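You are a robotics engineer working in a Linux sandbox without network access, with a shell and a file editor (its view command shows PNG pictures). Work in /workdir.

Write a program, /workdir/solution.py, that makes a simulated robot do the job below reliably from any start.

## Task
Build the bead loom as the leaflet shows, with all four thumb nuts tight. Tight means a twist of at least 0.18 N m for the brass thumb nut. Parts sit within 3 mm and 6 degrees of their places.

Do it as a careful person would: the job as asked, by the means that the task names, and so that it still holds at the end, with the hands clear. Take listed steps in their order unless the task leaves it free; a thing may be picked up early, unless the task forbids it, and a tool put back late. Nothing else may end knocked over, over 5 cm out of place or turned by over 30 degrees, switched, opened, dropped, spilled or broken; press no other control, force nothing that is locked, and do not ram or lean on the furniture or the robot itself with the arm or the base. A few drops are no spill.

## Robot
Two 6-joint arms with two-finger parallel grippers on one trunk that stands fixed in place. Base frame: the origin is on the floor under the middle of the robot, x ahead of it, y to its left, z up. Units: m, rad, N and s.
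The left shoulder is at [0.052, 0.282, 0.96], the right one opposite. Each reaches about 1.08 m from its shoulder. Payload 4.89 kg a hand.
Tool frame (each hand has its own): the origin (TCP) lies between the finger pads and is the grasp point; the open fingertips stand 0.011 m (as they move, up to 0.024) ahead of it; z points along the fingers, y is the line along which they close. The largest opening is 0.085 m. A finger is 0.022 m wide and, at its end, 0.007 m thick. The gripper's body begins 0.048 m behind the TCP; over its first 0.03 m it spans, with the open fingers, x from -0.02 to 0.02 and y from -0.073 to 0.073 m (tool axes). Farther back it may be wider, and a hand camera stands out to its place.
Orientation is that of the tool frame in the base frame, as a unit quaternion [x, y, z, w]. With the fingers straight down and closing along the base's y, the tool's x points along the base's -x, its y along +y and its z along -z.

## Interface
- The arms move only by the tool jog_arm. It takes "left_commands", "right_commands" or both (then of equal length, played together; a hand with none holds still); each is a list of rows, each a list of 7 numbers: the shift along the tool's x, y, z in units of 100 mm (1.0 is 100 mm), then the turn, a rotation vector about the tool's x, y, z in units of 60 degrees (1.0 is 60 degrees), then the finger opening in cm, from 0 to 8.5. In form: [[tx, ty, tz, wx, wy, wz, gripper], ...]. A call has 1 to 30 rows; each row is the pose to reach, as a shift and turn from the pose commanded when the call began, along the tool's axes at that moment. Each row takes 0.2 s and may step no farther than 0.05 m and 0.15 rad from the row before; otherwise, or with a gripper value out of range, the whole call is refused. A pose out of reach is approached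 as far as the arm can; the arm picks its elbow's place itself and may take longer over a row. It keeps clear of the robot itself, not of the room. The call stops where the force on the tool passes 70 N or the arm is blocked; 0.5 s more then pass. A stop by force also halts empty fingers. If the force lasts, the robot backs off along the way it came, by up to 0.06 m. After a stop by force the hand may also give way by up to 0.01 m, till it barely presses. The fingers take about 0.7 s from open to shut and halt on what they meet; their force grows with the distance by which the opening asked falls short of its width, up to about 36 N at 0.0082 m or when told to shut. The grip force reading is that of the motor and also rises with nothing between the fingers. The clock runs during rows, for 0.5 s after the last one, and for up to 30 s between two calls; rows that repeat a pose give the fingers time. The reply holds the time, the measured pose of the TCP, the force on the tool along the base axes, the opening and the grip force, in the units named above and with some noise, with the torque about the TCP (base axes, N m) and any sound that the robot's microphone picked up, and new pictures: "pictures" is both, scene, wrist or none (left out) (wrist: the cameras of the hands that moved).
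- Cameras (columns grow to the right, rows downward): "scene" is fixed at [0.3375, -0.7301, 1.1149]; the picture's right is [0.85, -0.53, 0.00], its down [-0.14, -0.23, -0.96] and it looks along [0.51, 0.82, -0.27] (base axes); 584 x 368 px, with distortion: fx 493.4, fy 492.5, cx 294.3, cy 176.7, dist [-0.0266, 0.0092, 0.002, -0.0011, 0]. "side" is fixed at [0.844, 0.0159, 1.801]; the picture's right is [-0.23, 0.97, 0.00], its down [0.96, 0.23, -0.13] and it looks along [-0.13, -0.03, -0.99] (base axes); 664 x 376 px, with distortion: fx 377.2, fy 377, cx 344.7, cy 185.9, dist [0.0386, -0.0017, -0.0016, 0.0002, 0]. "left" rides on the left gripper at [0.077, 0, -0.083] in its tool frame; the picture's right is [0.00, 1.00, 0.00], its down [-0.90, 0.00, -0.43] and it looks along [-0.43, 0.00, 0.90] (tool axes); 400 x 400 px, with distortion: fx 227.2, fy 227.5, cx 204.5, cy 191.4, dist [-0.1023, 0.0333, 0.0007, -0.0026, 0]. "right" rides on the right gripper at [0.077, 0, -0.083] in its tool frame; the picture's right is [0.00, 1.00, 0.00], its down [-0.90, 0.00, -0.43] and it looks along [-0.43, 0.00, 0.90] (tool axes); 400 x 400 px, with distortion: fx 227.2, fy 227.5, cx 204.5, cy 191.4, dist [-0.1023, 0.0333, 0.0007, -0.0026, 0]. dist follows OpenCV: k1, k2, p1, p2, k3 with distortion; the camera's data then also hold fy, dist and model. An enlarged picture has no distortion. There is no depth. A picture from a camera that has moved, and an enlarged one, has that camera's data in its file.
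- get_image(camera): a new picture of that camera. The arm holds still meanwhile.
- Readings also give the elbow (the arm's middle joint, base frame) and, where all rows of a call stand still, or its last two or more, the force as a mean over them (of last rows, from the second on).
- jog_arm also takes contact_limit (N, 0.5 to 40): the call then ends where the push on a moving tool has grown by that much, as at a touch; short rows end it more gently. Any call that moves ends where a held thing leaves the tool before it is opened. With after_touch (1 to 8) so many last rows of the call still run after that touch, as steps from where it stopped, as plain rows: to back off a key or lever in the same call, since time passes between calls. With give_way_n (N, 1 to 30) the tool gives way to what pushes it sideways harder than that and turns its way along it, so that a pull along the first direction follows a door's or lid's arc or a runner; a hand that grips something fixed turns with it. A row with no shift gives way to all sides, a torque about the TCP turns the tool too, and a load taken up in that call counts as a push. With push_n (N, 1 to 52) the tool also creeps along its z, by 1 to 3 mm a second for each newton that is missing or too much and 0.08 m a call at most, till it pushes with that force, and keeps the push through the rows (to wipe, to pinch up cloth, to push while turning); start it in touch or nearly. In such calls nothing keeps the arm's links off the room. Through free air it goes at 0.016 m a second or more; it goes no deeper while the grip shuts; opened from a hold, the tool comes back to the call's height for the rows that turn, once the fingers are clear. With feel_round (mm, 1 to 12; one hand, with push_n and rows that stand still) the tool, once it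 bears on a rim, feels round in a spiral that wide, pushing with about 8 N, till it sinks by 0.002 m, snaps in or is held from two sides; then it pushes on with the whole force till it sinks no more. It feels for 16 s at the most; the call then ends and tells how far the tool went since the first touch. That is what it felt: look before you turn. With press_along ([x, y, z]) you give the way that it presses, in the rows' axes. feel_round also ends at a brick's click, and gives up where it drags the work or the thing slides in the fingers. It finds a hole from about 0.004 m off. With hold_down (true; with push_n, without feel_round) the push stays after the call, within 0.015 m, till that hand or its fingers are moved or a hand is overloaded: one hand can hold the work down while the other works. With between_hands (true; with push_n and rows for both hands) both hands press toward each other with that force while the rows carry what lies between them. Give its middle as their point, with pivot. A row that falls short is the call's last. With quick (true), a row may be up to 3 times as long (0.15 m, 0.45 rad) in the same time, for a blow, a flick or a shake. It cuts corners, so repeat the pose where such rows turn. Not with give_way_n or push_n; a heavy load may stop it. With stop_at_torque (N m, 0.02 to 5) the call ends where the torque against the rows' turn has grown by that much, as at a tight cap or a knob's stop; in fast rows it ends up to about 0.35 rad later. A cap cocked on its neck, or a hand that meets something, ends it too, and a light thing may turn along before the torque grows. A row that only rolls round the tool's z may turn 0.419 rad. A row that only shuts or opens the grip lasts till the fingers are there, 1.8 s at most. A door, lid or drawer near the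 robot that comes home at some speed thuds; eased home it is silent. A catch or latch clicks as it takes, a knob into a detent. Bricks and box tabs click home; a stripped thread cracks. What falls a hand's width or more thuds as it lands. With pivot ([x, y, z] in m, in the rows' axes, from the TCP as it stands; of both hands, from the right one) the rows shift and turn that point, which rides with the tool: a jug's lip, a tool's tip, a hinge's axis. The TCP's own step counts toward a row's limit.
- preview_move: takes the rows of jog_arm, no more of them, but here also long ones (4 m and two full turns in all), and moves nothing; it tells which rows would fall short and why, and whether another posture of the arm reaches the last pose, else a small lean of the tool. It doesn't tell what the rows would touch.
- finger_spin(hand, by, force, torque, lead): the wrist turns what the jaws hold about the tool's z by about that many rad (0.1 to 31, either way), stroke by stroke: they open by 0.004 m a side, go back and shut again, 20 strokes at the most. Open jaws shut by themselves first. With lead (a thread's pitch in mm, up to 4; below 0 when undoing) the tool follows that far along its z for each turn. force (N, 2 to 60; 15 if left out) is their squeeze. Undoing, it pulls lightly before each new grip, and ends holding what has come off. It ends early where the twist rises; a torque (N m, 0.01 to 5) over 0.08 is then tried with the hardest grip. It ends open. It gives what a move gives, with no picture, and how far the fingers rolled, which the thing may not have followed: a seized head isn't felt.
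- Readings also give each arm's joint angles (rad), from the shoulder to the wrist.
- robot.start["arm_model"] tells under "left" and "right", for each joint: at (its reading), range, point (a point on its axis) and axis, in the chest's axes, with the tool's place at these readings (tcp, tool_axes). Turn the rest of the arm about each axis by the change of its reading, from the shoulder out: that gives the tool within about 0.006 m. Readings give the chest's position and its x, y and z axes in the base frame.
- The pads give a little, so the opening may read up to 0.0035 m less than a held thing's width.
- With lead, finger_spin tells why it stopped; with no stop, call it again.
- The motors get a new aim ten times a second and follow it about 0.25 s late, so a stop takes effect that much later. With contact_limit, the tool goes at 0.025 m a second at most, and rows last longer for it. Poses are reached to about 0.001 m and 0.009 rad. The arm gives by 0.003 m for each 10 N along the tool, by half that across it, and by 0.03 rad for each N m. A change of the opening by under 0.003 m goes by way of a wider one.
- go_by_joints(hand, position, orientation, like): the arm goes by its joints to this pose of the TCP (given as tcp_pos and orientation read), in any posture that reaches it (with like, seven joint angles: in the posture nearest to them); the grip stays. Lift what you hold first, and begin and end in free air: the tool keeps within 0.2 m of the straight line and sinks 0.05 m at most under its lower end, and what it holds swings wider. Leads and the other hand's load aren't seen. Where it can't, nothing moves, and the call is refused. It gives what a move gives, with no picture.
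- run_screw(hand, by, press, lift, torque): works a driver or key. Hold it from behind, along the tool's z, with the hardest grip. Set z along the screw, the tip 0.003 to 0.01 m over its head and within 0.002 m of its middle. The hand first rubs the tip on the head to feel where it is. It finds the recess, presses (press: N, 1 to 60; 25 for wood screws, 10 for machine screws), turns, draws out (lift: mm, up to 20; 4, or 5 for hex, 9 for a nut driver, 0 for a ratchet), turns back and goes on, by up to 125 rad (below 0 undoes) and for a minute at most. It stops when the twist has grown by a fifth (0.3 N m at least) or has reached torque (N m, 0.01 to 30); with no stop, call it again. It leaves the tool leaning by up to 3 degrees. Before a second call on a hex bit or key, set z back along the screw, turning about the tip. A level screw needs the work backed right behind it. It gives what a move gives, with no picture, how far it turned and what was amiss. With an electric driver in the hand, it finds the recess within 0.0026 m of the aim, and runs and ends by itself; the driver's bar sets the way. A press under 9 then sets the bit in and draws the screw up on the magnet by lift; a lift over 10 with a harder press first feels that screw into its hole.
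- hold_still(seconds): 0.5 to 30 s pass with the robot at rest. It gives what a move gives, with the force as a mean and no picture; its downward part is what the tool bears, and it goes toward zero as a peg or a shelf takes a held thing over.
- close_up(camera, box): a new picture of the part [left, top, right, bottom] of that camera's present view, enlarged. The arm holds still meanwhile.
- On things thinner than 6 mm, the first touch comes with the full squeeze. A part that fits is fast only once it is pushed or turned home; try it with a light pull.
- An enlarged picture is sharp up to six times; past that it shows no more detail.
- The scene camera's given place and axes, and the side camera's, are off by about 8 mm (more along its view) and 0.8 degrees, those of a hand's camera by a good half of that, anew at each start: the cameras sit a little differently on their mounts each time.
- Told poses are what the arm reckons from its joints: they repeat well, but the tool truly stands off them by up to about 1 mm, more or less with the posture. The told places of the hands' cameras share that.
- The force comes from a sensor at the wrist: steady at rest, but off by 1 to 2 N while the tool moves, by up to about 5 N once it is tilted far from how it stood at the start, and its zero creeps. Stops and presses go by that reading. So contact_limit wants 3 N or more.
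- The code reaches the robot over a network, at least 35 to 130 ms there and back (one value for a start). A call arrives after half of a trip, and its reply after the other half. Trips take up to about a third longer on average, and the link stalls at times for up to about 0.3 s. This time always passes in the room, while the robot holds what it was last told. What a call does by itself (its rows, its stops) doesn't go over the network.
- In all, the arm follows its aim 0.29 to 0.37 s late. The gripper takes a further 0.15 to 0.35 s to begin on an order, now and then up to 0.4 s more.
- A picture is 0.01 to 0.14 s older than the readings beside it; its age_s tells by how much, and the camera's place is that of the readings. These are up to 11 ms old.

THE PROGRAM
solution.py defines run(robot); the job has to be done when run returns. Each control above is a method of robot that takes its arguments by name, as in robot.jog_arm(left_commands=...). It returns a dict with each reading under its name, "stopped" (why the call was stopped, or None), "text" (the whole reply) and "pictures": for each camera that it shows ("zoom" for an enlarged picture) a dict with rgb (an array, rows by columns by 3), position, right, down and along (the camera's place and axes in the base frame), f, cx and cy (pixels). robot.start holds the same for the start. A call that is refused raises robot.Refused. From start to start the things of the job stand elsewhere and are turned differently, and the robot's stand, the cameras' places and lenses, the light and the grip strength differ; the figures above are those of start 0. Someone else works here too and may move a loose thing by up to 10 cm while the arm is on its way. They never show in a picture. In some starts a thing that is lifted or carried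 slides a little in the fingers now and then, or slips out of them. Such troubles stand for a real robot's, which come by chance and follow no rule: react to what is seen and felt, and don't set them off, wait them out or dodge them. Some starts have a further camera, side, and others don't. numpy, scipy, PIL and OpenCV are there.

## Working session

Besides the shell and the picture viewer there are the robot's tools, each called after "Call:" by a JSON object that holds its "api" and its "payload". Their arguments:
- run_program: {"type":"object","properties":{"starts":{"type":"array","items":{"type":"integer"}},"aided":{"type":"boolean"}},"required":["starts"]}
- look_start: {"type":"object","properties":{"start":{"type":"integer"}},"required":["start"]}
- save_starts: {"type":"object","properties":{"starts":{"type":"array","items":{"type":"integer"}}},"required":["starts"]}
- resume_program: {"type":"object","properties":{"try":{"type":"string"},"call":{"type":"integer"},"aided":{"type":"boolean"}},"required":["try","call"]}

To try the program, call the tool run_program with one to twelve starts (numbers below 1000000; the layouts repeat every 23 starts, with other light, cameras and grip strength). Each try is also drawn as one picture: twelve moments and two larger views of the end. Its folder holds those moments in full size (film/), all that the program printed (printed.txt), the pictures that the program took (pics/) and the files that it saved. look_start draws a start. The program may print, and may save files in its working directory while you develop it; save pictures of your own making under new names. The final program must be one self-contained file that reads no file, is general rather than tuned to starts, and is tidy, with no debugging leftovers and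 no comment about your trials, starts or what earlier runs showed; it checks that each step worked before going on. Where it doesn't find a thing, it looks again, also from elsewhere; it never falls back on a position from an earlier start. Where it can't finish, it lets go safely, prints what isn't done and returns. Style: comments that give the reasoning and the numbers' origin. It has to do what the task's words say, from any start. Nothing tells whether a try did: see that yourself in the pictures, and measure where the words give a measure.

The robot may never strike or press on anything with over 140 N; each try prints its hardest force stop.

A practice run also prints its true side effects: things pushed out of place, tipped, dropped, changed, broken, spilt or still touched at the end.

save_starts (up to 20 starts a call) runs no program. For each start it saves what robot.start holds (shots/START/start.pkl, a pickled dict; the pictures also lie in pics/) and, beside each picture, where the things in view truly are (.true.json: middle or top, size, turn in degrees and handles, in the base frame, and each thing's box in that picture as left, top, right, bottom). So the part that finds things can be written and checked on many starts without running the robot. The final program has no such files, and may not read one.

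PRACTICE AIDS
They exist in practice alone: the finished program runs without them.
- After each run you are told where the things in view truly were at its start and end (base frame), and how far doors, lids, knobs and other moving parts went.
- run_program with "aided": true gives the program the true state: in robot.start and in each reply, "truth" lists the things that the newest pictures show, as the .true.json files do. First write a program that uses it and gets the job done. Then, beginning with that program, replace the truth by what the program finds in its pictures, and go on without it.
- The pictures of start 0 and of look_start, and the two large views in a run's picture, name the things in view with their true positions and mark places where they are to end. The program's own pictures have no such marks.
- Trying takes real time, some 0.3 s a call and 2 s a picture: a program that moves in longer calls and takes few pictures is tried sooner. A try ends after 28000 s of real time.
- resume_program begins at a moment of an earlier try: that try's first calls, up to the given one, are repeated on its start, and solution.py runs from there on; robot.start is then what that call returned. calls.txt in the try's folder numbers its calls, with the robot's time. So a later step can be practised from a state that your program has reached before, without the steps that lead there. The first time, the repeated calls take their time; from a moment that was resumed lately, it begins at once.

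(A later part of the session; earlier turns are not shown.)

```bash
cd /workdir && cat src/c_vision.py src/d_search.py
```

```text
# ---------------------------------------------------------------- pictures
# Mean and spread of each material's colour, measured against the felt in the same picture, which
# cancels exposure and colour cast: redness ln(R/G), yellowness -ln(B/G) - 1.3 redness, ln brightness.
MATERIALS = {
    "felt": ((0.0, 0.0, -0.1), (0.06, 0.05, 0.4)),
    "teal": ((-0.5, 0.9, 0.0), (0.25, 0.35, 0.5)),
    "brass": ((0.36, 0.52, 0.3), (0.09, 0.14, 0.55)),
    "dark": ((0.35, -0.1, -0.35), (0.1, 0.055, 0.55)),
    "wood": ((0.36, 0.06, 0.5), (0.035, 0.03, 0.27)),
    "table": ((0.295, 0.105, 0.4), (0.025, 0.03, 0.4)),
    "steel": ((0.16, 0.02, 0.4), (0.04, 0.04, 0.35)),
    "black": ((0.17, 0.03, -1.2), (0.07, 0.07, 0.4)),
}


class Thing:
    """A shape at a pose; `support` is the share of its visible edges that the last fit found in the pictures."""

    def __init__(self, shape, frame, support=0.0):
        self.shape, self.frame, self.support = shape, frame, support

    @property
    def position(self):
        return self.frame[:3, 3]

    @property
    def summit(self):
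        return apply(self.frame, self.shape.corners)[:, 2].max()

    def distance(self, points):
        return box_distance(apply(inverse(self.frame), points), self.shape.solids)

    def hit(self, starts, ends):
        back = inverse(self.frame)
        return first_hit(apply(back, starts), apply(back, ends), self.shape.solids)

    def top(self, points):
        """Height of the thing's top at each point of a plan; 0 beside it."""
        feet = points * [1, 1, 0]
        return 1 - self.hit(feet + Z, feet)

    def overlaps(self, others):
        skin = apply(self.frame, self.shape.skin)
        return any((other.distance(skin) < MM).mean() > 0.1 for other in others)

    def room(self, obstacles, enough=0.02):
        """The least distance to any of the obstacles, up to `enough`; below 0 where they overlap."""
        least = enough
        for other in obstacles:
            frame, low, high = inverse(other.frame) @ self.frame, other.shape.low - least, other.shape.high + least
            corners = apply(frame, self.shape.corners)
            if (corners.min(axis=0) > high).any() or (corners.max(axis=0) < low).any():
                continue
            points = apply(frame, self.shape.skin)
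            near = ((points > low) & (points < high)).all(axis=1)
            if near.any():
                least = min(least, box_distance(points[near], other.shape.solids).min())
            if least < 0:
                break
        return least


class Camera:
    """What is learnt of a camera: the correction of its told pose, and the colour that felt has in it."""

    def __init__(self):
        self.frame, self.felt = np.eye(4), None

    def learn_felt(self, views):
        blueness = np.concatenate([view.blueness for view in views])
        colours = np.concatenate([view.colours for view in views])
        self.felt = np.median(colours[blueness > np.percentile(blueness, 95) - 0.12], axis=0)


class View:
    def __init__(self, picture, camera=None, hands=()):
        self.rgb = np.ascontiguousarray(picture["rgb"])
        self.image = self.rgb.astype(np.float32)
        axes = np.column_stack([picture[k] for k in ("right", "down", "along")])
        self.told = pose(picture["position"], Rotation.from_matrix(axes).as_matrix())
        self.focal = np.array([picture["f"], picture.get("fy", picture["f"])], float)
        self.centre = np.array([picture["cx"], picture["cy"]], float)
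        self.dist = np.array(picture.get("dist", np.zeros(5)), float)
        self.size = np.array(self.rgb.shape[1::-1])
        self.camera, self.hands = camera or Camera(), list(hands)

    @property
    def frame(self):
        return self.told @ self.camera.frame

    @property
    def eye(self):
        return self.frame[:3, 3]

    @cached_property
    def colours(self):
        red, green, blue = np.log(cv2.GaussianBlur(self.image, (0, 0), 0.8) + 4).transpose(2, 0, 1)
        return np.stack([red - green, green - blue - 1.3 * (red - green), (red + green + blue) / 3], axis=-1)

    @cached_property
    def blueness(self):
        """About 0.5 higher on felt than on wood, and 0.2 higher than on grey, teal or the arms' light blue."""
        return -self.colours[..., 0] - self.colours[..., 1]

    @cached_property
    def materials(self):
        """For each material, how likely each pixel is to show it."""
        colours = self.colours - self.camera.felt
        felt = np.abs(colours[..., :2]).sum(axis=2) < 0.1
        if felt.mean() > 0.01:
            colours[..., 2] -= np.median(colours[felt, 2])
        odds = {name: np.exp(-0.5 * (((colours - np.float32(mean)) / np.float32(spread)) ** 2).sum(axis=2))
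                / np.float32(np.prod(spread) ** 0.5) for name, (mean, spread) in MATERIALS.items()}
        total = sum(odds.values()) + 0.02
        return {name: value / total for name, value in odds.items()}

    def project(self, points):
        local = apply(inverse(self.frame), points)
        depth = np.maximum(local[..., 2], 1e-3)
        x, y = np.clip(local[..., 0] / depth, -3, 3), np.clip(local[..., 1] / depth, -3, 3)
        k1, k2, p1, p2, k3 = self.dist
        r2 = x * x + y * y
        radial = 1 + r2 * (k1 + r2 * (k2 + r2 * k3))
        bent = np.stack([x * radial + 2 * p1 * x * y + p2 * (r2 + 2 * x * x),
                         y * radial + p1 * (r2 + 2 * y * y) + 2 * p2 * x * y], axis=-1)
        return bent * self.focal + self.centre

    def sample(self, image, pixels):
        return cv2.remap(image, pixels.astype(np.float32), None, cv2.INTER_LINEAR)

    def shows(self, points, things):
        """Whether points lie in the picture and are hidden by none of the things."""
        pixels = self.project(points)
        seen = ((pixels > 3) & (pixels < self.size - 4)).all(axis=1)
        for thing in things:
            if seen.any():
                back = inverse(thing.frame)
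                seen[seen] = first_hit(apply(back, points[seen]), apply(back, self.eye), thing.shape.cores) == 1
        return seen

    def uncovered(self, things):
        """A picture that is 0 on the hands and on these things and 1 elsewhere."""
        mask = np.ones(self.rgb.shape[:2], np.float32)
        for thing in (*self.hands, *things):
            for box in thing.shape.solids:
                corners = apply(thing.frame, list(itertools.product(*box.T)))
                if apply(inverse(self.frame), corners)[:, 2].min() > 0:
                    cv2.fillConvexPoly(mask, cv2.convexHull(np.int32(np.round(self.project(corners)))), 0)
        return mask

    def surprise(self, material, things):
        """For each pixel, how far away the nearest of the things is (0 for none), and by how much
        a material is likelier there than that thing's own."""
        columns, rows = np.meshgrid(*(np.arange(0.5, size, 2) for size in self.size))
        flat = (np.stack([columns, rows], axis=-1).reshape(-1, 1, 2) - self.centre) / self.focal
        rays = unit(np.insert(cv2.undistortPoints(flat, np.eye(3), self.dist)[:, 0], 2, 1, axis=1))
        depths = np.array([thing.hit(self.eye[None], apply(self.frame, rays)) for thing in things])
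        depths = depths.reshape(-1, *rows.shape).repeat(2, axis=1).repeat(2, axis=2)
        sought, depth = self.materials[material], np.float32(depths.min(axis=0))
        expected = np.choose(depths.argmin(axis=0), [self.materials.get(t.shape.material, sought) for t in things])
        return depth * (depth < 1) * self.uncovered([]), sought - expected


class Edges:
    """The visible edge points of a thing in one view, and the picture's edges within `reach` across each of them."""

    def __init__(self, view, thing, blockers, reach):
        self.view, self.thing = view, thing
        self.reach = max(reach * view.focal[0] / np.linalg.norm(view.eye - thing.position), 1.5)  # in pixels
        edges = thing.shape.edges_from(apply(inverse(thing.frame), view.eye))
        self.points, tangents, outward = edges[:, view.shows(apply(thing.frame, edges[0]), blockers)]
        self.lengthwise = np.abs(tangents[:, 0]) > 0.99
        if len(self.points):
            probes = self.points + MM * np.array([0 * tangents, tangents, outward])
            self.pixels, ahead, beside = view.project(apply(thing.frame, probes))
            along = unit(ahead - self.pixels)
            self.across = along[:, ::-1] * [-1, 1]
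            self.scan(along, np.sign(((beside - self.pixels) * self.across).sum(axis=1)))

    def scan(self, along, outside):
        """Find, every half pixel across the model's edges, whether there is an edge, how clear, and just where."""
        view, material = self.view, self.thing.shape.material
        offsets = np.arange(-np.ceil(self.reach) - 1.5, np.ceil(self.reach) + 1.6, 0.5)
        line = self.pixels[:, None] + offsets[:, None] * self.across[:, None]
        profile = np.mean([view.sample(view.image, line + t * along[:, None]) for t in (-1.2, 0, 1.2)], axis=0)
        light = (profile / 255) ** 1.8  # the lens blurs light, not the gamma-coded grey values
        size = np.linalg.norm(light[:, 3:] - light[:, :-3], axis=2)
        left, middle, right = size[:, :-2], size[:, 1:-1], size[:, 2:]
        # Shadows and wood grain change the brightness alone, so a change of hue counts for more.
        ratio = np.log(profile[:, 4:-1] + 12) - np.log(profile[:, 1:-4] + 12)
        shade = ratio.mean(axis=2, keepdims=True)
        self.strength = np.sqrt(shade[..., 0] ** 2 + 4 * ((ratio - shade) ** 2).sum(axis=2))
        self.strength *= (middle >= left) & (middle > right)
        self.appeal = np.sqrt(np.minimum(self.strength, 0.6))
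        if material in ("teal", "brass", "steel"):  # where the part's own colour ends, or else the felt begins
            share = view.sample(-view.materials["felt"] if material == "steel" else view.materials[material], line)
            self.appeal *= 1 + 3 * np.maximum((share[:, :-5] - share[:, 5:]) * outside[:, None], 0)
        self.offsets = (offsets[5:] + offsets[:-5]) / 2
        self.exact = self.offsets + 0.25 * np.clip((left - right) / np.minimum(left - 2 * middle + right, -1e-9), -1, 1)

    def motion(self):
        """How far the points have moved across their edges since the scan, in pixels, and the derivatives
        of that by six motions of the thing and six of the camera."""
        view, world = self.view, apply(self.thing.frame, self.points)
        probes = view.project(world + 1e-4 * np.array([0 * X, X, Y, Z])[:, None])
        slope = ((probes[1:] - probes[0]) * self.across).sum(axis=2).T / 1e-4
        local = -slope @ view.frame[:3, :3]
        derivatives = np.hstack([slope, np.cross(world - self.thing.position, slope),
                                 local, np.cross(apply(inverse(view.frame), world), local)])
        return ((probes[0] - self.pixels) * self.across).sum(axis=1), derivatives

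    def votes(self, motions):
        """For each of many motions of the thing, how well its edges then lie on the picture's."""
        nearness = np.exp(-0.5 * ((self.offsets[:, None] - self.offsets) / max(0.7, self.reach / 10)) ** 2)
        table = np.pad(np.float32((self.appeal[:, None] * nearness).max(axis=2)), ((0, 0), (1, 1)))
        columns = np.rint(2 * (self.motion()[1][:, :6] @ motions.T - self.offsets[0]) + 1).astype(int)
        return np.take_along_axis(table, np.clip(columns, 0, table.shape[1] - 1), axis=1).sum(axis=0)

    @cached_property
    def matches(self):
        """Offset and strength of the likeliest edge for each point."""
        best = (self.appeal * np.exp(-0.5 * (self.offsets / (0.8 * self.reach)) ** 2)).argmax(axis=1)
        return self.exact[np.arange(len(best)), best], self.strength[np.arange(len(best)), best]


SAMPLES = np.random.default_rng(0).uniform(-1, 1, (1500, 6)) * np.linspace(0, 1, 1500)[:, None] ** 0.2


def fit(thing, views, freedom, reaches, others=(), pads=None):
    """Move a thing until its model edges lie on the pictures' edges.

    `freedom` is the spread allowed about the starting pose: three shifts and three turns, along the base axes
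    or as a 6 x 6 matrix whose columns are the free motions. Parts have many parallel edges close together,
    so a vote among motions up to the first of the `reaches` (mm) comes first; robust Gauss-Newton steps follow
    for the others. Given `pads`, a view and the finger pads in it, the views' camera is corrected too.
    """
    def scan(reach):
        found = [Edges(view, thing, [thing, *view.hands, *others], reach * MM) for view in views]
        return [edges for edges in found if len(edges.points)]

    def move(step):
        thing.frame = pose(thing.position + step[:3], turn(step[3:6]) @ thing.frame[:3, :3])

    camera, basis = views[0].camera, np.diag([0] * 6 + [5 * MM] * 3 + [0.01] * 3) * bool(pads)
    basis[:6, :6] = freedom = np.diag(freedom) if np.ndim(freedom) == 1 else freedom
    sway = np.linalg.norm(freedom[:3], axis=0) + np.linalg.norm(freedom[3:], axis=0) * thing.shape.high[0]
    motions = SAMPLES * np.minimum(2, reaches[0] * MM / (sway + 1e-9)) @ freedom.T
    move(motions[np.argmax(sum(edges.votes(motions) for edges in scan(1.4 * reaches[0])))])
    moved = np.zeros(12)
    for reach in reaches[1:]:
        found = scan(reach) + (4 * [Edges(*pads, [], 0.7 * MM)] if pads else [])
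        for _ in range(3):
            normal, gradient, hits, count = np.eye(12), -moved.copy(), np.zeros(2), np.zeros(2)
            for edges in found:
                (offsets, strength), (done, derivatives) = edges.matches, edges.motion()
                derivatives[:, :6] *= edges.thing is thing
                miss, jacobian = (offsets - done) / edges.reach, derivatives @ basis / edges.reach
                weight = 4 * np.clip((strength - 0.04) / 0.3, 0, 1) / (1 + (miss / 0.3) ** 2) ** 2
                normal += jacobian.T @ (jacobian * weight[:, None])
                gradient += jacobian.T @ (miss * weight)
                if edges.thing is thing:
                    hits += np.bincount(edges.lengthwise, (strength > 0.08) & (np.abs(miss) < 0.67), 2)
                    count += np.bincount(edges.lengthwise, minlength=2)
            step = np.linalg.solve(normal, gradient)
            moved += step
            step = basis @ step
            move(step)
            camera.frame = camera.frame @ pose(step[6:9], turn(step[9:]))
            # Long edges match wherever the part is along its length, so the others must agree by themselves.
            overall = hits.sum() / max(count.sum(), 20)
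            thing.support = min(overall, (hits[0] + 8 * overall) / (count[0] + 8))


def find_pads(view, pads):
    """Shift a hand camera's mount until the pads' flanks lie on two light stripes in its picture."""
    light = np.ascontiguousarray(view.colours[..., 2])
    points, _, _, outward = pads.shape.rows.transpose(1, 0, 2)
    pairs = apply(inverse(view.told) @ pads.frame, np.stack([points - 1.2 * MM * outward, points + MM * outward]))
< truncated lines 281-313 >
...(np.abs(offsets @ turn(yaw * Z))[..., :2] - half).max(axis=2)
            inner, ring = np.clip(0.5 - outside / self.cell, 0, 1), (outside > self.cell / 2) & (outside < halo)
            kernel = np.float32(inner / inner.sum() - ring / ring.sum())
            scores.append(cv2.filter2D(image, -1, kernel, borderType=cv2.BORDER_REPLICATE))
        score, best = np.max(scores, axis=0) * allowed, np.argmax(scores, axis=0)
        found = []
        for _ in range(count):
            cell = np.unravel_index(score.argmax(), score.shape)
            frame = pose(self.points[cell], self.frame[:3, :3] @ turn(yaws[best[cell]] * Z))
            found.append((score[cell], frame))
            score[(np.abs(apply(inverse(frame), self.points)[..., :2]) < half + halo).all(axis=2)] = 0
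        return found


def find_board(views, heights):
    """The board, with its x pointing away from the robot, from the patch of felt; None if there is none."""
    plan, masks = Plan(shift(x=0.6), (0.7, 1.1), 0.01), [view.uncovered([]) for view in views]
    felt = [np.clip((view.blueness - np.percentile(view.blueness, 20) - 0.3) / 0.15, 0, 1) for view in views]
    options = []
    for height in heights:
        (score, frame), = plan.rectangles(plan.gather(views, felt, masks, height), (0.703, 0.314), 0.04, 1)
        options.append((score, shift(z=height) @ frame @ spin(Z, np.pi / 2)))
    score, frame = max(options, key=lambda option: option[0])
    board = Thing(BOARD, frame if frame[:2, 0] @ frame[:2, 3] > 0 else frame @ spin(Z, np.pi))
    board.support = score
    return board if score > 0.15 else None


# How a part can lie: its roll about its length, the outline and the height of its top, and the height of
# its origin (mm; for rails and bars between lying in the rack and lying on the felt).
STANCES = {
    BASE: [(0, (280, 114), PLATE, 0)],
    SIDE: [(0, (260, 16), 48, 25), (np.pi / 2, (260, 50), 16, 8)],
    DISH: [(0, (110, 56), 12, 9)],
    RAIL: [(0, (260, 16), 14, 9)],
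    ROLLER: [(0, (92, 17), 17, 14)],
    COIL: [(0, (60, 13), 17, 14)],
    NUT: [(0, (23, 23), 11, 7)],
}
RACKED = {RAIL: 12 * MM, ROLLER: 16 * MM, COIL: 16 * MM}  # height of the middle when in the rack
FREE = np.array([8 * MM, 8 * MM, 8 * MM, 0.2, 0.2, 0.1])
LEVEL = FREE * [1, 1, 0, 0, 0, 1]
CELL = 4 * MM
LEANS = {NUT: (0.35, 0.7, 1.05), DISH: (0.2,)}  # tilts to try for what may lean on the board's edge


def tidy_axes(shape, axes):
    """Of the orientations that look alike, the one with z most nearly up and, for a nut, x level."""
    if shape in (ROLLER, COIL):
        across = unit(np.cross(Z, axes[:, 0]))
        return np.column_stack([axes[:, 0], across, np.cross(axes[:, 0], across)])
    if shape is RAIL and axes[2, 2] < 0:
        return axes @ turn(np.pi * X)
    if shape is NUT and abs(axes[2, 2]) < 0.9999:
        across = unit(np.cross(Z, axes[:, 2]))
        return np.column_stack([across, np.cross(axes[:, 2], across), axes[:, 2]])
    return axes


def levelled(axes):
    """The nearest orientation in which a part lies on one of its long faces."""
    return turn_between(max((*axes.T[1:], *-axes.T[1:]), key=lambda axis: axis[2]), Z) @ axes


def tumbles(shape, axes):
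    """Orientations about 30 degrees apart that a fallen part may have, given only where its length points."""
    rolls = np.arange(12) * np.pi / 6
    if shape is NUT:
        return [turn(yaw * Z) @ turn(roll * X) for roll in rolls[:7]
                for yaw in np.linspace(0, 2 * np.pi, 1 + int(10 * np.sin(roll)), False)]
    level = tidy_axes(ROLLER, axes)
    return [level @ turn(roll * X) for roll in rolls[:{ROLLER: 1, COIL: 1, RAIL: 6}.get(shape)]]


class Bench:
    """The board and what is fixed about it."""

    def __init__(self, frame):
        self.frame = frame
        self.board, self.racks, self.table = (Thing(shape, frame) for shape in (BOARD, RACKS, TABLE))
        self.leaflet = Thing(LEAFLET, frame @ shift(0.18, 0, TABLE.high[2]) @ spin(Y, np.radians(30)))
        self.fixed = [self.board, self.racks, self.table, self.leaflet]

    def ground(self, points):
        """Height of what lies under points: the felt, or the table 10 mm lower."""
        inside = (np.abs(apply(inverse(self.frame), points)[..., :2]) < BOARD.high[:2]).all(axis=-1)
        return self.frame[2, 3] + np.where(inside, 0.0, TABLE.high[2])

    def on_table(self, points):
        """The table ends 45 mm before the board and 215 mm beside it; the leaflet stands 20 mm behind it."""
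        x, y, _ = np.moveaxis(apply(inverse(self.frame), points), -1, 0)
        return (x > -0.21) & ((x < 0.175) | (np.abs(y) > 0.3)) & (np.abs(y) < 0.54)

    def rest(self, shape, frame):
        """The frame raised or lowered until the part stands on the felt, the table or its rack."""
        skin = apply(frame, shape.skin)
        lowest = skin[skin[:, 2] < skin[:, 2].min() + MM].mean(axis=0)
        frame = shift(z=self.ground(lowest) - skin[:, 2].min() + max(shape.low[2], 0)) @ frame
        if shape in RACKED and self.racks.distance(apply(frame, shape.skin)).min() < -MM:
            frame[2, 3] = self.frame[2, 3] + RACKED[shape]
        return frame

    def settle(self, shape, frame, others):
        """The pose, near a level one, in which a part rests on pegs, racks or other parts: its middle as low as can be."""
        arms = apply(frame, shape.skin * [1, 0.8, 1]) - frame[:3, 3]  # what barely overlaps a peg slides off it
        floor = np.max([thing.top(frame[:3, 3] + arms) for thing in (self.board, self.table, self.racks, *others)], axis=0)
        planes = np.column_stack([np.ones(len(arms)), arms[:, :2]])
        height, *slope = linprog((1, 0, 0), -planes, arms[:, 2] - floor, bounds=[(0, 2), (-0.6, 0.6), (-0.6, 0.6)]).x
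        axes = turn_between(Z, np.array([-slope[0], -slope[1], 1])) @ frame[:3, :3]
        return pose((*frame[:2, 3], height), tidy_axes(shape, axes))

    def refine(self, thing, views, others, fallen=False):
        """The best fit near a guess: resting level, unless a tilted or raised pose suits the pictures better.

        A part that has `fallen` is tried every way up.
        """
        shape = thing.shape
        probes = apply(thing.frame, np.outer((-0.7, 0, 0.7), shape.high[0] * X))
        views = [view for view in views if view.shows(probes, []).any()]
        if not views:
            return Thing(shape, thing.frame)

        def attempt(frame, freedom, reaches):
            trial = Thing(shape, frame)
            fit(trial, views, freedom, reaches, [self.board, *others])
            return Thing(shape, pose(trial.position, tidy_axes(shape, trial.frame[:3, :3])), trial.support)

        def rested(trial, freedom):
            """Slide it along the line of sight, which a single picture fixes least, to its resting height."""
            sight = unit(np.mean([unit(view.eye - trial.position) for view in views], axis=0))
            rise = self.rest(shape, trial.frame)[2, 3] - trial.position[2]
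            return attempt(pose(sight * rise / sight[2]) @ trial.frame, freedom, (2, 1.2, 0.8))

        def lying(position, axes):
            trial = rested(attempt(self.rest(shape, pose(position, axes)), LEVEL, (7, 2)), LEVEL)
            if trial.room([self.board]) < -1.5 * MM:
                trial.support *= 0.7  # there is no room for it to lie flat beside the board
            return trial

        best = flat = lying(thing.position, self.frame[:3, :3] if shape is NUT else levelled(thing.frame[:3, :3]))
        ground = self.ground(apply(flat.frame, shape.corners + 3 * MM * np.sign(shape.corners)))
        if np.ptp(ground) == 0 and flat.room([self.racks, *others]) > 3 * MM and not fallen:
            return flat  # it has nothing to lean on
        starts = [thing.frame, self.settle(shape, flat.frame, others)]
        for angle, way in itertools.product(LEANS.get(shape, ()) if flat.support < 0.75 else (), (X, Y, -X, -Y)):
            axes = tidy_axes(shape, turn(angle * self.frame[:3, :3] @ way) @ flat.frame[:3, :3])
            starts.append(self.rest(shape, pose(flat.position, axes)))
        if fallen:
            starts += [pose(thing.position, axes) for axes in tumbles(shape, thing.frame[:3, :3])]
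        for frame in starts:
            trial = attempt(frame, FREE, (5 if fallen else 3, 3, 2, 1, 0.8))
            level = levelled(trial.frame[:3, :3])
            if trial.position[2] - self.rest(shape, trial.frame)[2, 3] < 4 * MM:
                if gap(pose(axes=level), pose(axes=trial.frame[:3, :3]))[1] > (0.17 if shape is NUT else 0.08):
                    trial = rested(trial, FREE * [1, 1, 0.03, 1, 1, 1])
                else:
                    trial = lying(trial.position, level)
            if trial.support > max(best.support, flat.support + 0.06):
                best = trial
        return best

    def guesses(self, shape, count, views, others):
        """Scores and rough poses of the patches on the board or the table that have a part's colour and outline."""
        plan = Plan(self.frame, (0.3, 0.56), 3 * MM)
        x, y, _ = apply(inverse(self.frame), plan.points).transpose(2, 0, 1)
        allowed = self.on_table(plan.points)
        border = np.abs(np.maximum(np.abs(x) - 0.161, np.abs(y) - 0.356)) < 6 * MM  # the board's wooden frame
        materials = ("wood", "dark", "teal") if shape is BASE else (shape.material,)  # the base may carry parts
        pictures = [sum(view.materials[name] for name in materials) for view in views]
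        masks = [view.uncovered(others) for view in views]
        floor, guesses = self.ground(plan.points) - self.frame[2, 3], []
        for roll, size, top, height in STANCES[shape]:
            image = plan.gather(views, pictures, masks, floor + top * MM) * ~(border & (shape.material == "wood"))
            for score, frame in plan.rectangles(image, np.array(size) * MM, 12 * MM, count, allowed):
                frame[2, 3] = self.ground(frame[:3, 3]) + height * MM
                guesses += [(score, Thing(shape, frame @ spin(X, angle))) for angle in sorted({roll, -roll})]
        return guesses

    def search(self, shape, count, views, others):
        """Up to `count` parts of one shape, besides the other things, on the board or the table round it."""
        rated = []
        for score, guess in self.guesses(shape, count + 2, views, others):
            if score > 0.2:
                thing = self.refine(guess, views, others)
                rated.append((thing.support * np.sqrt(score * stands_out(thing, views, others)), thing))
        found = []
        for rating, thing in sorted(rated, key=lambda pair: -pair[0]):
            if rating > 0.2 and not thing.overlaps(others + found):
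                found.append(thing)
        return found[:count]

    def evidence(self, shape, views, others):
        """A grid of 4 mm over the table, from -1 to 1: how far the pictures agree that a part fills each cell."""
        corner, counts = self.frame @ shift(-0.22, -0.56, -0.012), (108, 281, 42)
        cells = apply(corner, CELL * np.moveaxis(np.indices(counts), 0, -1).reshape(counts[0], -1, 3))
        total, count = 0, 1
        for view in views:
            pixels = view.project(cells)
            depth, gain = (view.sample(image, pixels) for image in view.surprise(shape.material, self.fixed + others))
            total, count = total + gain * (np.linalg.norm(cells - view.eye, axis=-1) < depth), count + (depth > 0)
        return corner, (total / count).reshape(counts)

    def rummage(self, shape, views, others):
        """A part in any pose, as after a fall onto the loom or other parts; None if the pictures show none.

        Many random poses climb the evidence, and the best few are then fitted to the edges.
        """
        corner, grid = self.evidence(shape, views, others)
        rng, climbers = np.random.default_rng(0), 500
        points, _, outward = np.hstack([shape.edges_from(eye) for eye in rng.normal(size=(12, 3))])
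        tinted = outward.any(axis=1) & (np.abs(points[:, 0]) < (30 * MM if shape is COIL else 1))  # its pins are wood
        probes = rng.permutation((points - MM * outward)[tinted])[:80] / CELL
        sway = 1 / np.hypot(shape.high[[1, 0, 0]], shape.high[[2, 2, 1]])  # turns that move its outline alike

        def score(middles, turns):
            cells = middles[:, None] + probes @ turns.as_matrix().transpose(0, 2, 1)
            return map_coordinates(grid, np.moveaxis(cells, -1, 0), order=1).mean(axis=1)

        seeds = rng.choice(np.argsort(-grid, axis=None)[:1500], climbers)
        middles = np.column_stack(np.unravel_index(seeds, grid.shape)).astype(float)
        turns = Rotation.from_euler("xyz", rng.uniform(-1, 1, (climbers, 3)) * [np.pi, 0.6, np.pi])
        scores = score(middles, turns)
        for size in np.geomspace(0.3 * shape.high[0] + 4 * MM, 0.5 * MM, 300):
            steps = rng.normal(0, size, (climbers, 6)) * (rng.random((climbers, 6)) < 0.4)
            moved = middles + turns.apply(steps[:, :3]) / CELL
            turned = turns * Rotation.from_rotvec(steps[:, 3:] * sway)
            better = (gained := score(moved, turned)) > scores
            middles[better], turns[better], scores[better] = moved[better], turned[better], gained[better]
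        guesses, rated = [], []
        for index in np.argsort(-scores)[:(scores > max(0.1, 0.7 * scores.max())).sum()]:
            guess = Thing(shape, corner @ pose(middles[index] * CELL, turns[index].as_matrix()))
            skin = apply(guess.frame, shape.skin)
            if len(guesses) < 4 and all(other.distance(skin).max() > 12 * MM for other in guesses):
                guesses.append(guess)
                thing = self.refine(guess, views, others, fallen=True)
                buried = np.mean([other.distance(apply(thing.frame, shape.skin)) < -MM for other in others], axis=1)
                rated.append((thing.support * np.sqrt(scores[index]) * (buried.max() < 0.1), thing))
        self.rated = rated
        rating, thing = max(rated, key=lambda pair: pair[0], default=(0, None))
        return thing if rating > 0.25 else None


def stands_out(thing, views, others):
    """By how much the part's material is likelier just inside its outline than just outside."""
    values = [np.zeros((2, 5))]
    for view in views:
        points, _, outward = thing.shape.edges_from(apply(inverse(thing.frame), view.eye))
        world = apply(thing.frame, points)
        seen = outward.any(axis=1) & view.shows(world, [thing, *view.hands, *others])
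        if seen.any():
            step = outward[seen] @ thing.frame[:3, :3].T
            pixels = view.project(np.stack([world[seen] - 3 * MM * step, world[seen] + 4 * MM * step]))
            materials = ("steel", "wood") if thing.shape is COIL else (thing.shape.material,)
            values.append(view.sample(sum(view.materials[name] for name in materials), pixels))
    return max(0.0, np.hstack(values).mean(axis=1) @ (1, -0.5))
```

```bash
cd /workdir && cat src/f_arm.py && cat dev/build.sh dev/stress.sh dev/x_dev.py dev/y_stress.py dev/snap.py dev/t2.py dev/dry.py dev/ed.py
```

```text
# ---------------------------------------------------------------- arms
DOWN = pose(axes=np.diag([-1.0, 1.0, -1.0]))  # fingers down, the hand camera toward the robot
OPEN = 85 * MM
ROLL_LIMIT = 2.95  # the last joint ends at 3.05 rad
TURN_STEP, ROLL_STEP = 0.14, 0.41  # a row may turn by 0.15 rad, or by 0.419 rad if it only rolls


class Trouble(Exception):
    """A step did not go as planned; the job looks again and makes a new attempt."""


def yaw_and_lean(tool):
    """Split a tool pose into a yaw about the vertical and a lean of the fingers that turns along with it."""
    lean = turn_between(-Z, tool[:3, 2])
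    yaw = heading(-lean.T @ tool[:3, 0])
    return yaw, turn(-yaw * Z) @ turn_vector(lean)


class Arm:
    """One arm. Rows count from the commanded pose, which the robot never tells, so `aim` keeps track of it."""

    def __init__(self, robot, readings, name):
        self.robot, self.readings, self.name = robot, readings, name
        model = robot.start["arm_model"][name]
        points, axes = np.array(model["point"]), np.array(model["axis"])
        hinge, wrist = axes[1], axes[5] * ((points[6] - points[5]) @ axes[5])
        self.shoulder = np.array(robot.start["chest position"]) + points[0]
        self.span = sum(np.linalg.norm(np.cross(points[b] - points[a], hinge)) for a, b in ((1, 3), (3, 4)))
        self.offset = (points[5] - points[0]) @ hinge
        self.wrist_link = np.linalg.norm(wrist)
        self.tool_length = np.linalg.norm(model["tcp"] - points[5] - wrist)
        self.home = pose(self.shoulder + (0.4, 0, 0.05)) @ DOWN  # folded up, clear of the other arm's reach
        self.aim, self.opening = self.tool, OPEN
        self.camera = Camera()
        self.first_view = View(robot.start["pictures"][name], self.camera, [self.hand])
        self.mount = inverse(self.tool) @ self.first_view.told
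        self.pads = self.first_view, Thing(make_pads(self.width), self.tool)
        find_pads(*self.pads)

    @property
    def tool(self):
        return pose(self.read("tcp_pos"), Rotation.from_quat(self.read("orientation")).as_matrix())

    @property
    def width(self):
        return float(self.read("grip_width"))

    @property
    def hand(self):
        return Thing(make_hand(round(self.width / MM)), self.tool)

    def read(self, key):
        return np.array(self.readings[f"{self.name}_{key}"])

    def call(self, control, **arguments):
        try:
            reply = control(**arguments)
        except self.robot.Refused as refusal:
            raise Trouble(f"the robot refused a call ({refusal})") from None
        self.readings.update(reply)
        return reply

    def posture(self, tool):
        """Spare reach, roll of the last joint and nearness to the wrist's singularity at a tool pose."""
        fingers = tool[:3, 2]
        wrist = tool[:3, 3] - self.tool_length * fingers - self.shoulder
        bearing = heading(wrist) - np.arcsin(np.clip(self.offset / np.hypot(*wrist[:2]), -1, 1))
        hinge = np.array([-np.sin(bearing), np.cos(bearing), 0])
        link = unit(np.cross(fingers, hinge))
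        stretch = np.linalg.norm(np.cross(wrist - self.wrist_link * link, hinge))
        roll = np.arctan2(np.cross(link, tool[:3, 0]) @ fingers, -link @ tool[:3, 0])
        return min(self.span - stretch, stretch - 0.25), roll, abs(fingers @ hinge)

    def spare(self, *tools):
        """The least spare reach over some tool poses; below 0 where a joint does not allow one."""
        postures = [self.posture(tool) for tool in tools]
        return min(reach if abs(roll) < ROLL_LIMIT and sideways < 0.9 else -1 for reach, roll, sideways in postures)

    def rolled(self, tool, roll):
        """The tool pose turned about its fingers until the last joint stands at this angle."""
        return tool @ spin(Z, self.posture(tool)[1] - roll)

    def route(self, start, goal, step):
        """Poses along a straight line, gently started and ended, rolling the way that the joint allows."""
        (yaw, lean), (end_yaw, end_lean) = yaw_and_lean(start), yaw_and_lean(goal)
        way = goal[:3, 3] - start[:3, 3]
        nearest = (end_yaw - yaw + np.pi) % (2 * np.pi) - np.pi
        options = []
        for sweep in (nearest, nearest - np.copysign(2 * np.pi, nearest)):
            rows = max(np.linalg.norm(way) / step, (abs(sweep) + np.linalg.norm(end_lean - lean)) / TURN_STEP)
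            count = int(np.ceil(1.25 * rows + 1e-6))
            t = np.arange(1, count + 1) / count
            poses = [pose(start[:3, 3] + s * way, turn((yaw + s * sweep) * Z) @ turn(lean + s * (end_lean - lean)))
                     @ DOWN for s in t - 0.25 * np.sin(2 * np.pi * t) / (2 * np.pi)]
            rolls = np.unwrap([self.posture(p)[1] for p in (start, *poses)])
            options.append((max(np.abs(rolls).max(), ROLL_LIMIT + 0.08), poses))
        return min(options, key=lambda option: option[0])[1]

    def play(self, poses, opening=None, **options):
        """Go through tool poses, 30 to a call. Returns why the arm stopped early, or None."""
        self.opening = self.opening if opening is None else opening
        for first in range(0, len(poses), 30):
            start, rows, rotation = self.aim, [], np.zeros(3)
            for target in poses[first:first + 30]:
                step = inverse(start) @ target
                short = turn_vector(step)  # past half a turn, the long way round is the one that follows on
                rotation = min(short, short - 2 * np.pi * unit(short), key=lambda v: np.linalg.norm(v - rotation))
                rows.append(np.r_[step[:3, 3] / 0.1, rotation / (np.pi / 3), self.opening * 100].tolist())
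            stopped = self.call(self.robot.jog_arm, **{f"{self.name}_commands": rows}, **options)["stopped"]
            self.aim = poses[first + len(rows) - 1]
            if "push_n" in options or (stopped and "contact_limit" in options):
                # The aim stays on the line of the rows or of the push, as far along as the tool got.
                way = Z if "push_n" in options else unit((self.aim - start)[:3, 3])
                self.aim = pose(way * ((self.tool - self.aim)[:3, 3] @ way)) @ self.aim
            elif stopped:
                self.aim = self.tool
            if stopped:
                return stopped
        return None

    def move(self, *goals, opening=None, step=0.045):
        """Go through poses in free air, pausing at each so that no corner is cut."""
        poses, start = [], self.aim
        for goal in goals:
            if not np.allclose(goal, start, atol=1e-5):
                poses += [*self.route(start, goal, step), goal]
            start = goal
        if stopped := self.play(poses, opening):
            raise Trouble(f"the {self.name} arm was stopped ({stopped})")
        error = inverse(self.aim) @ self.tool
        if np.linalg.norm(error[:3, 3]) > 8 * MM:
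            self.aim = self.tool
            raise Trouble(f"the {self.name} arm did not arrive")
        if poses:  # the joints land up to 1 mm off, at random; a running mean of the readings keeps the aim true
            self.aim = self.aim @ pose(0.2 * error[:3, 3], turn(0.2 * turn_vector(error)))

    def grip(self, opening):
        """Open or shut the fingers where the hand stands. Returns the width that they reach."""
        self.play([self.aim], opening)
        return self.width

    def feel(self, goal, step, limit=4):
        """Creep straight toward a pose until the tool touches something. Returns the distance that is left.

        The arm stops 0.3 s late and gives 0.3 mm a newton, so each mm of `step` adds 5 N to the touch.
        """
        way = (goal - self.aim)[:3, 3]
        count = min(int(np.linalg.norm(way) / step) + 1, 30)
        self.play([pose(-way * k / count) @ goal for k in reversed(range(count))], contact_limit=limit)
        return float((goal - self.aim)[:3, 3] @ unit(way))

    def look(self, target=None, radius=0.0, others=()):
        """A picture from the hand's camera; given a point, an enlarged one of what lies within a radius of it."""
        if target is None:
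            picture = self.call(self.robot.get_image, camera=self.name)["pictures"][self.name]
        else:
            view = copy.copy(self.first_view)
            view.told = self.tool @ self.mount
            half = min(radius * view.focal[0] / np.linalg.norm(target - view.eye), view.size.min() / 2 - 1)
            middle = np.clip(view.project(target), half, view.size - half)
            box = [round(value) for value in (*(middle - half), *(middle + half))]
            picture = self.call(self.robot.close_up, camera=self.name, box=box)["pictures"]["zoom"]
        view = View(picture, self.camera, [self.hand, *others])
        view.told = self.tool @ self.mount  # the picture's own pose strays from the tool's by 3 mm as the wrist rolls
        return view

    def viewpoint(self, target, distance, yaw, slant):
        """The tool pose in reach that comes nearest to seeing a point from this distance, yaw and slant."""
        options = itertools.product((0, 0.15, 0.3, 0.45, 0.6), (0, 0.3, -0.3, 0.6, -0.6, 0.9, -0.9), (1, 0.85, 1.2))
        for more, aside, scale in sorted(options, key=lambda o: o[0] + 0.4 * abs(o[1]) + abs(o[2] - 1)):
            sight = spin(Z, yaw + aside) @ spin(Y, -slant - more) @ pose(axes=np.column_stack([Y, X, -Z]))
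            tool = pose(target) @ sight @ shift(z=-distance * scale) @ inverse(self.mount)
            if self.spare(tool) > 0.012 and tool[2, 3] > target[2] + 0.135:
                return tool
        return None
#!/bin/bash
# build.sh [extra files]: concatenates the sources (and development extras) into solution.py
cd /workdir; cat src/*.py "$@" > solution.py; python3 -m py_compile solution.py
#!/bin/bash
# stress.sh "python dict update"
cd /workdir; sed "s/^#STRESS_SETTINGS/STRESS.update($1)/" dev/y_stress.py > /tmp/y.py; dev/build.sh dev/x_dev.py /tmp/y.py "${@:2}"


# ================= development wrapper (not part of the final program)
import pickle, traceback, time, functools
np.set_printoptions(precision=1, suppress=True, linewidth=200)
_LOG, _DEPTH, _STATE = [], [0], {}
def _log(*a): _LOG.append('  ' * _DEPTH[0] + ' '.join(map(str, a)))
def _pack(r):
    r = dict(r)
    if r.get('pictures'):
        r['pictures'] = {k: dict(p, rgb=cv2.imencode('.png', np.ascontiguousarray(p['rgb']))[1].tobytes()) for k, p in r['pictures'].items()}
    return r
class _Proxy:
    def __init__(s, robot):
        s._r, s.start, s.Refused, s.calls, s.last = robot, robot.start, robot.Refused, [('start', {}, _pack(robot.start))], dict(robot.start)
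    def __getattr__(s, name):
        f = getattr(s._r, name)
        def g(**k):
            try: r = f(**k)
            except s.Refused as e:
                s.calls.append((name, k, str(e))); _log('REFUSED', name, e); raise
            s.calls.append((name, k, _pack(r))); s.last.update(r)
            n = len(s.calls) - 1
            if name == 'jog_arm':
                for h in ('left', 'right'):
                    if h + '_commands' in k:
                        o = {a: b for a, b in k.items() if 'commands' not in a and a != 'press_along'}
                        _log(f"#{n} t={r['t']} {h[0].upper()} {len(k[h + '_commands'])}rows", o or '', np.array(r[h + '_tcp_pos']) * 1000, 'F', np.array(r[h + '_contact_force']),
                             'Tz %.3f' % r[h + '_torque'][2], 'w %.1f' % (r[h + '_grip_width'] * 1000), 'j %.2f' % r[h + '_joint angles'][-1],
                             ('STOP ' + r['stopped'][:70]) if r['stopped'] else '', *[f'SOUND {v}' for a, v in r.items() if 'sound' in a and v])
            else: _log(f"#{n} t={r.get('t')}", name, k)
            return r
        return g
def _near(name, p):
    T = [t for t in _STATE['robot'].last.get('truth') or [] if name.split()[-1] in t['name'].split()[-1]]
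    if not T: return ''
    t = min(T, key=lambda t: np.linalg.norm(np.array(t['centre']) - p))
    c = np.array(t['centre']) - (0.042 * Z if name == 'base' else 0)
    return f"err {(p - c) * 1000} true yaw {t['yaw']} tilt {t['tilt']}"
def _show(v):
    if isinstance(v, Thing):
        return f"{v.shape.name}@{v.position * 1000} yaw {np.degrees(heading(v.frame[:3, 0])):.1f} tilt {np.degrees(tilt(v.frame)):.1f} s={v.support:.2f} " + _near(v.shape.name, v.position)
    if isinstance(v, Transfer): return f"[{v.arm.name} {_show(v.part)} cost {v.grip.cost:.2f} lean {angle_between(v.pick[:3, 2], -Z):.2f}]"
    if isinstance(v, Arm): return v.name
    if isinstance(v, np.ndarray) and v.shape == (4, 4): return f"T{v[:3, 3] * 1000}/{np.degrees(heading(v[:3, 0])):.1f}/{np.degrees(min(tilt(v), np.pi - tilt(v))):.1f}"
    if isinstance(v, (float, np.floating)): return f"{v:.4f}"
    if isinstance(v, (list, tuple, View)): return '.'
    return str(v)
def _trace(cls, names):
    for name in names.split():
        if not hasattr(cls, name): continue
        def wrap(f, name=name):
            @functools.wraps(f)
            def g(self, *a, **k):
                _log('>', name, *map(_show, a)); n = len(_LOG); _DEPTH[0] += 1; t0 = time.process_time()
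                try: r = f(self, *a, **k)
                except Trouble as e:
                    _log('!!', e); raise
                finally: _DEPTH[0] -= 1
                extra = _show(self.site.base) if name == 'refit_loom' else _near(a[1].shape.name, r[:3, 3]) if name == 'sight' else ''
                if r is not None and not isinstance(r, list):
                    if len(_LOG) == n: _LOG[-1] += f' = {_show(r)} {extra}'
                    else: _log('<', name, '=', _show(r), extra)
                if name == 'take_stock':
                    for p in self.site.loose: _log('   ', _show(p))
                return r
            return g
        setattr(cls, name, wrap(getattr(cls, name)))
_trace(Job, 'find_bench survey take_stock refit_loom sits_in fetch take sight see_held set_down relocate stand_up put_aside align wiggle seat insert start_nut resume_nut nut_height screw move_base free_hands check_nuts')
_trace(Bench, 'refine') if False else None
_run = run
def run(robot):
    _STATE['robot'] = proxy = _Proxy(robot)
    t0 = time.process_time()
    try: _run(proxy)
    except BaseException:
        _log(traceback.format_exc()); print(traceback.format_exc()[-900:])
    finally:
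        print('t', proxy.last['t'], 'calls', len(proxy.calls), 'cpu %.0f' % (time.process_time() - t0))
        open(_STATE.get('log', 'log.txt'), 'w').write('\n'.join(_LOG) + '\n')
        if 'log' not in _STATE: pickle.dump(proxy.calls, open('calls.pkl', 'wb'))


# ================= stress mode (development only): the fingers are opened on the way, to practise the recovery
STRESS = dict(p=0.6, where=(0.6, 0.4, 0.0), first=0, most=1, stop=13)
#STRESS_SETTINGS
class _End(BaseException): pass
_drops, _rng = Counter(), [None]
_travel, _stock = Job.travel, Job.take_stock
def _stress_travel(self, arm, goal, opening=None):
    if _rng[0] is None: _rng[0] = np.random.default_rng(int(abs(self.site.bench.frame[:2, 3].sum()) * 1e6) + STRESS.get('seed', 0))
    rng, held, n = _rng[0], self.held.get(arm), len(self.site.filled)
    if n >= STRESS['stop']: raise _End()
    if held is None or held.part.shape is BASE or n < STRESS['first'] or _drops[n] >= STRESS['most'] or rng.random() > STRESS['p']:
        return _travel(self, arm, goal, opening)
    _drops[n] += 1
    self.make_way(arm)
    up = [*arm.route(arm.aim, self.raised(arm), 0.045), self.raised(arm)]
    over = [*arm.route(self.raised(arm), self.raised(arm, goal), 0.045), self.raised(arm, goal)]
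    kind = rng.choice(3, p=STRESS['where'])
    poses = up + over + 3 * over[-1:]
    cut = [len(up) + rng.integers(-1, 2), len(up) + int(len(over) * rng.uniform(0.15, 0.6)), len(up) + int(len(over) * rng.uniform(0.6, 1.15))][kind]
    arm.play(poses[:cut]) if cut > 26 else None
    first = cut if cut > 26 else 0
    rows, start = [], arm.aim
    todo = poses[first:cut + 3] or [arm.aim]
    class _R:  # opens the fingers part-way through one call
        def __getattr__(s, name): return getattr(real, name)
        def jog_arm(s, **k):
            for row in k[arm.name + '_commands'][cut - first:]: row[6] = min(8.5, held.grip.width * 100 + 2.5)
            return real.jog_arm(**k)
    real, arm.robot = arm.robot, _R()
    try: arm.play(todo)
    finally: arm.robot = real
    arm.opening = min(OPEN, held.grip.width + 0.025)
    del self.held[arm]
    _STATE['dropped'] = held.part.shape
    _log('DROP', held.part.shape.name, 'kind', kind, 'at', arm.tool[:3, 3] * 1000, 'on base', apply(inverse(self.site.base.frame), arm.tool[:3, 3]) * 1000)
    raise Trouble(f'stress drop of the {held.part.shape.name} kind {kind}')
def _snapshot(self):
    s = self.site
    return dict(call=len(_STATE['robot'].calls) - 1, bench=s.bench.frame, base=s.base.frame if s.base else None, filled=s.filled, tight=set(self.tight), surveys=self.surveys,
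                arms=[dict(aim=a.aim, opening=a.opening, cam=a.camera.frame, felt=a.camera.felt) for a in self.arms])
def _stress_stock(self, views):
    if not views: _STATE['robot'].calls[0][1].setdefault('snaps', []).append(_snapshot(self))
    n0 = len(_STATE['robot'].calls)
    _stock(self, views)
    site, seen = self.site, {}
    for m, a, r in _STATE['robot'].calls[n0:][-24:]:
        if not isinstance(r, str) and r.get('pictures'):
            for t in r.get('truth') or []: seen[t['name'], tuple(t['centre'])] = t
    known = [*site.loose, *(Thing(PLACES[i].shape, site.slot(i)) for i in site.filled)]
    for t in seen.values():
        name = t['name'].split()[-1]
        if name in ('board', 'base'): continue
        d = min([np.linalg.norm(k.position - t['centre']) for k in known if k.shape.name.split()[-1] == name], default=9)
        if d > 3.5 * MM or (t['tilt'] > 5 and name not in ('roller', 'bar')):
            _log('TRUTH', 'MISSED' if d > 3.5 * MM else 'ok', t['name'], np.array(t['centre']) * 1000, 'on base', apply(inverse(site.base.frame), t['centre']) * 1000, t['yaw'], t['tilt'], t['foot_top_z'], 'd %.1f' % (d * 1000))
    if len(site.loose) + len(site.filled) < len(PLACES):
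        _log('LOST', len(site.loose), len(site.filled))
        for arm, sign in zip(self.arms, (1, -1)):
            self.make_way(arm)
            for yaw, slant, along in ((0, 0.3, 0), (0.9 * sign, 0.45, 0.05 * sign), (-0.9 * sign, 0.45, 0.05 * sign), (0, 0.7, 0.08 * sign)):
                tool = arm.viewpoint(site.base.position + along * Y + 0.04 * Z, 0.26, heading(site.bench.frame[:, 0]) + yaw, slant)
                if tool is not None:
                    arm.move(self.raised(arm), tool); arm.look()
        raise _End()
Job.travel, Job.take_stock = _stress_travel, _stress_stock
# helpers for the surveys of stress runs
from common import *
import ev
from cases import unpack
def stocks(run):
    """(snapshot, picture call numbers, truth) for each take_stock([]) of a run"""
    C=ev.calls(run); out=[]
    snaps=C[0][1].get('snaps',[])
    for k,s in enumerate(snaps):
        end=snaps[k+1]['call'] if k+1<len(snaps) else len(C)-1
        pics=[]; seen={}
        for n in range(s['call']+1,end+1):
            m,a,r=C[n]
            if isinstance(r,str): continue
            if m=='get_image':
                last=[q for mm,aa,q in C[:n] if not isinstance(q,str) and a['camera']+'_tcp_pos' in q][-1]
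                if last[a['camera']+'_tcp_pos'][2]<0.88: break
                pics.append(n)
                for t in r.get('truth') or []: seen[t['name'],tuple(t['centre'])]=t
            elif m=='close_up' or 'contact_limit' in a: break
        out.append(dict(s,run=run,pics=pics,truth=list(seen.values()),k=k))
    return out
def views_of(s,pics=None):
    C=ev.calls(s['run']); cams={}
    for name,a in zip(('left','right'),s['arms']):
        cams[name]=Camera(); cams[name].frame,cams[name].felt=a['cam'].copy(),a['felt']
    V=[]
    for n in pics or s['pics']:
        v=ev._vw(s['run'],n); name=C[n][1]['camera']; v.camera=cams[name]
        last=[q for mm,aa,q in C[:n] if not isinstance(q,str) and name+'_tcp_pos' in q][-1]
        v.hands=[Thing(make_hand(round(last[name+'_grip_width']*1000)),pose(last[name+'_tcp_pos'],Rotation.from_quat(last[name+'_orientation']).as_matrix()))]
        V.append(v)
    return V
from snap import *
S=stocks('019_start8')[-1]
V=views_of(S,S['pics'][:10]); b=Bench(S['bench'])
parts=[Thing(BASE,S['base'])]+[Thing(PLACES[i].shape,S['base']@PLACES[i].frame) for i in S['filled']]
T=[from_truth(t) for t in S['truth']]; T=[t for t in T if t and t.shape not in(BOARD,BASE,DISH,SIDE)]
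for miss in T:
    t0=time.time(); r=b.rummage(miss.shape,V,parts+[t for t in T if t is not miss])
    print(show(miss),'->',r and show(r),'%.1fs'%(time.time()-t0))
    for a,t,s in b.rated: print('     %.2f %.2f'%(a,s),show(t),'d %.1f'%(np.linalg.norm(t.position-miss.position)*1000))
for sh in (NUT,ROLLER,COIL,RAIL,SIDE,DISH):
    r=b.rummage(sh,V,parts+T); print('none',sh.name,r and show(r),[('%.2f %.2f'%(a,s)) for a,t,s in b.rated])
# planning-only run over the saved layouts
from common import *
def layout(n):
    st=pickle.load(open(f'/workdir/shots/{n}/start.pkl','rb'))
    T=[t for f in glob.glob(f'/workdir/shots/{n}/**/*.true.json',recursive=True) for t in (lambda j:j if isinstance(j,list) else j.get('things',j))(json.load(open(f)))]
    b,P=truths([dict(truth=T)])
    for p in P:
        if p.shape is NUT: p.frame=pose(p.position,b.frame[:3,:3])
        if p.shape in(NUT,DISH) and p.tilt>5:
            l=apply(inverse(b.frame),p.position); out=-X if abs(l[0])-0.165>abs(l[1])-0.36 else np.sign(l[1])*Y
            p.frame=pose(p.position,tidy_axes(p.shape,turn(np.radians(p.tilt)*np.cross(Z,b.frame[:3,:3]@out))@p.frame[:3,:3]))
    return st,b,P
class Rob:
    class Refused(Exception): pass
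def brief(site,t):
    l=lambda f:apply(inverse(site.bench.frame),f[:3,3])[:2]*1000
    g=t.grip; f=g.frame
    return '%s %s'%(t.arm.name[0].upper(),t.part.shape.name[:4])+'(%d,%d)'%tuple(l(t.part.frame))+(' g%.2f'%g.cost if g.cost else '')+''.join(' lean%.2f'%angle_between(x[:3,2],-Z) if angle_between(x[:3,2],-Z)>0.02 else '' for x in(t.pick,t.drop))
class Dry(Job):
    def fetch(self,t): self.log.append(brief(self.site,t)+' sp%d/%d'%(t.arm.spare(t.pick)*1000,t.arm.spare(self.site.raised(t.drop,t.part.shape,t.grip))*1000)); return True
    def set_down(self,arm,drop): pass
    def relocate(self,t):
        self.fetch(t); f=t.drop@inverse(t.grip.frame); t.part.frame=pose(f[:3,3],tidy_axes(t.part.shape,f[:3,:3]))
        self.log[-1]+=' PARK(%d,%d)'%tuple(apply(inverse(self.site.bench.frame),f[:3,3])[:2]*1000)
    def insert(self,t,i): self.site.loose.remove(t.part); self.site.filled+=(i,)
    def start_nut(self,t,i): self.insert(t,i); self.tight.add(i)
    def stand_up(self,g,t,i):
        self.fetch(g); d=self.site.plan_drop(t,[self.site.slot(i)]); self.log[-1]+=' HANDOVER u%d '%(g.grip.frame[0,3]*1000)+('ok' if d is not None else 'aside')
        if d is not None: self.insert(t,i)
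        else:
            d=self.site.plan_drop(t,self.site.free_spots(t.part,t.pick[:3,3])); t.part.frame=d@inverse(t.grip.frame)
if __name__=='__main__':
  for n in map(int,sys.argv[1:]) if len(sys.argv)>1 else range(20):
    st,b,P=layout(n); r=Rob(); r.start=st; j=Dry(r); j.log=[]
    j.site=Site(Bench(b.frame),j.arms); j.site.base=[p for p in P if p.shape is BASE][0]; j.site.loose=[p for p in P if p.shape is not BASE]
    t0=time.time(); worst=0
    try:
        for _ in range(40):
            if len(j.tight)==4: break
            t1=time.time(); j.step(); worst=max(worst,time.time()-t1)
    except Trouble as e: j.log.append('TROUBLE '+str(e))
    print(n,b.position[:2],len(j.log),'%.0fs worst %.0f'%(time.time()-t0,worst),' | '.join(j.log),flush=True)
class Ed:
    def __init__(s,p): s.p='/workdir/src/'+p; s.s=open(s.p).read()
    def rep(s,old,new):
        assert s.s.count(old)==1,(s.s.count(old),old); s.s=s.s.replace(old,new); return s
    def between(s,a,b,new):
        i=s.s.index(a); j=s.s.index(b,i) if b else len(s.s); s.s=s.s[:i]+new+s.s[j:]; return s
    def save(s): open(s.p,'w').write(s.s)
```

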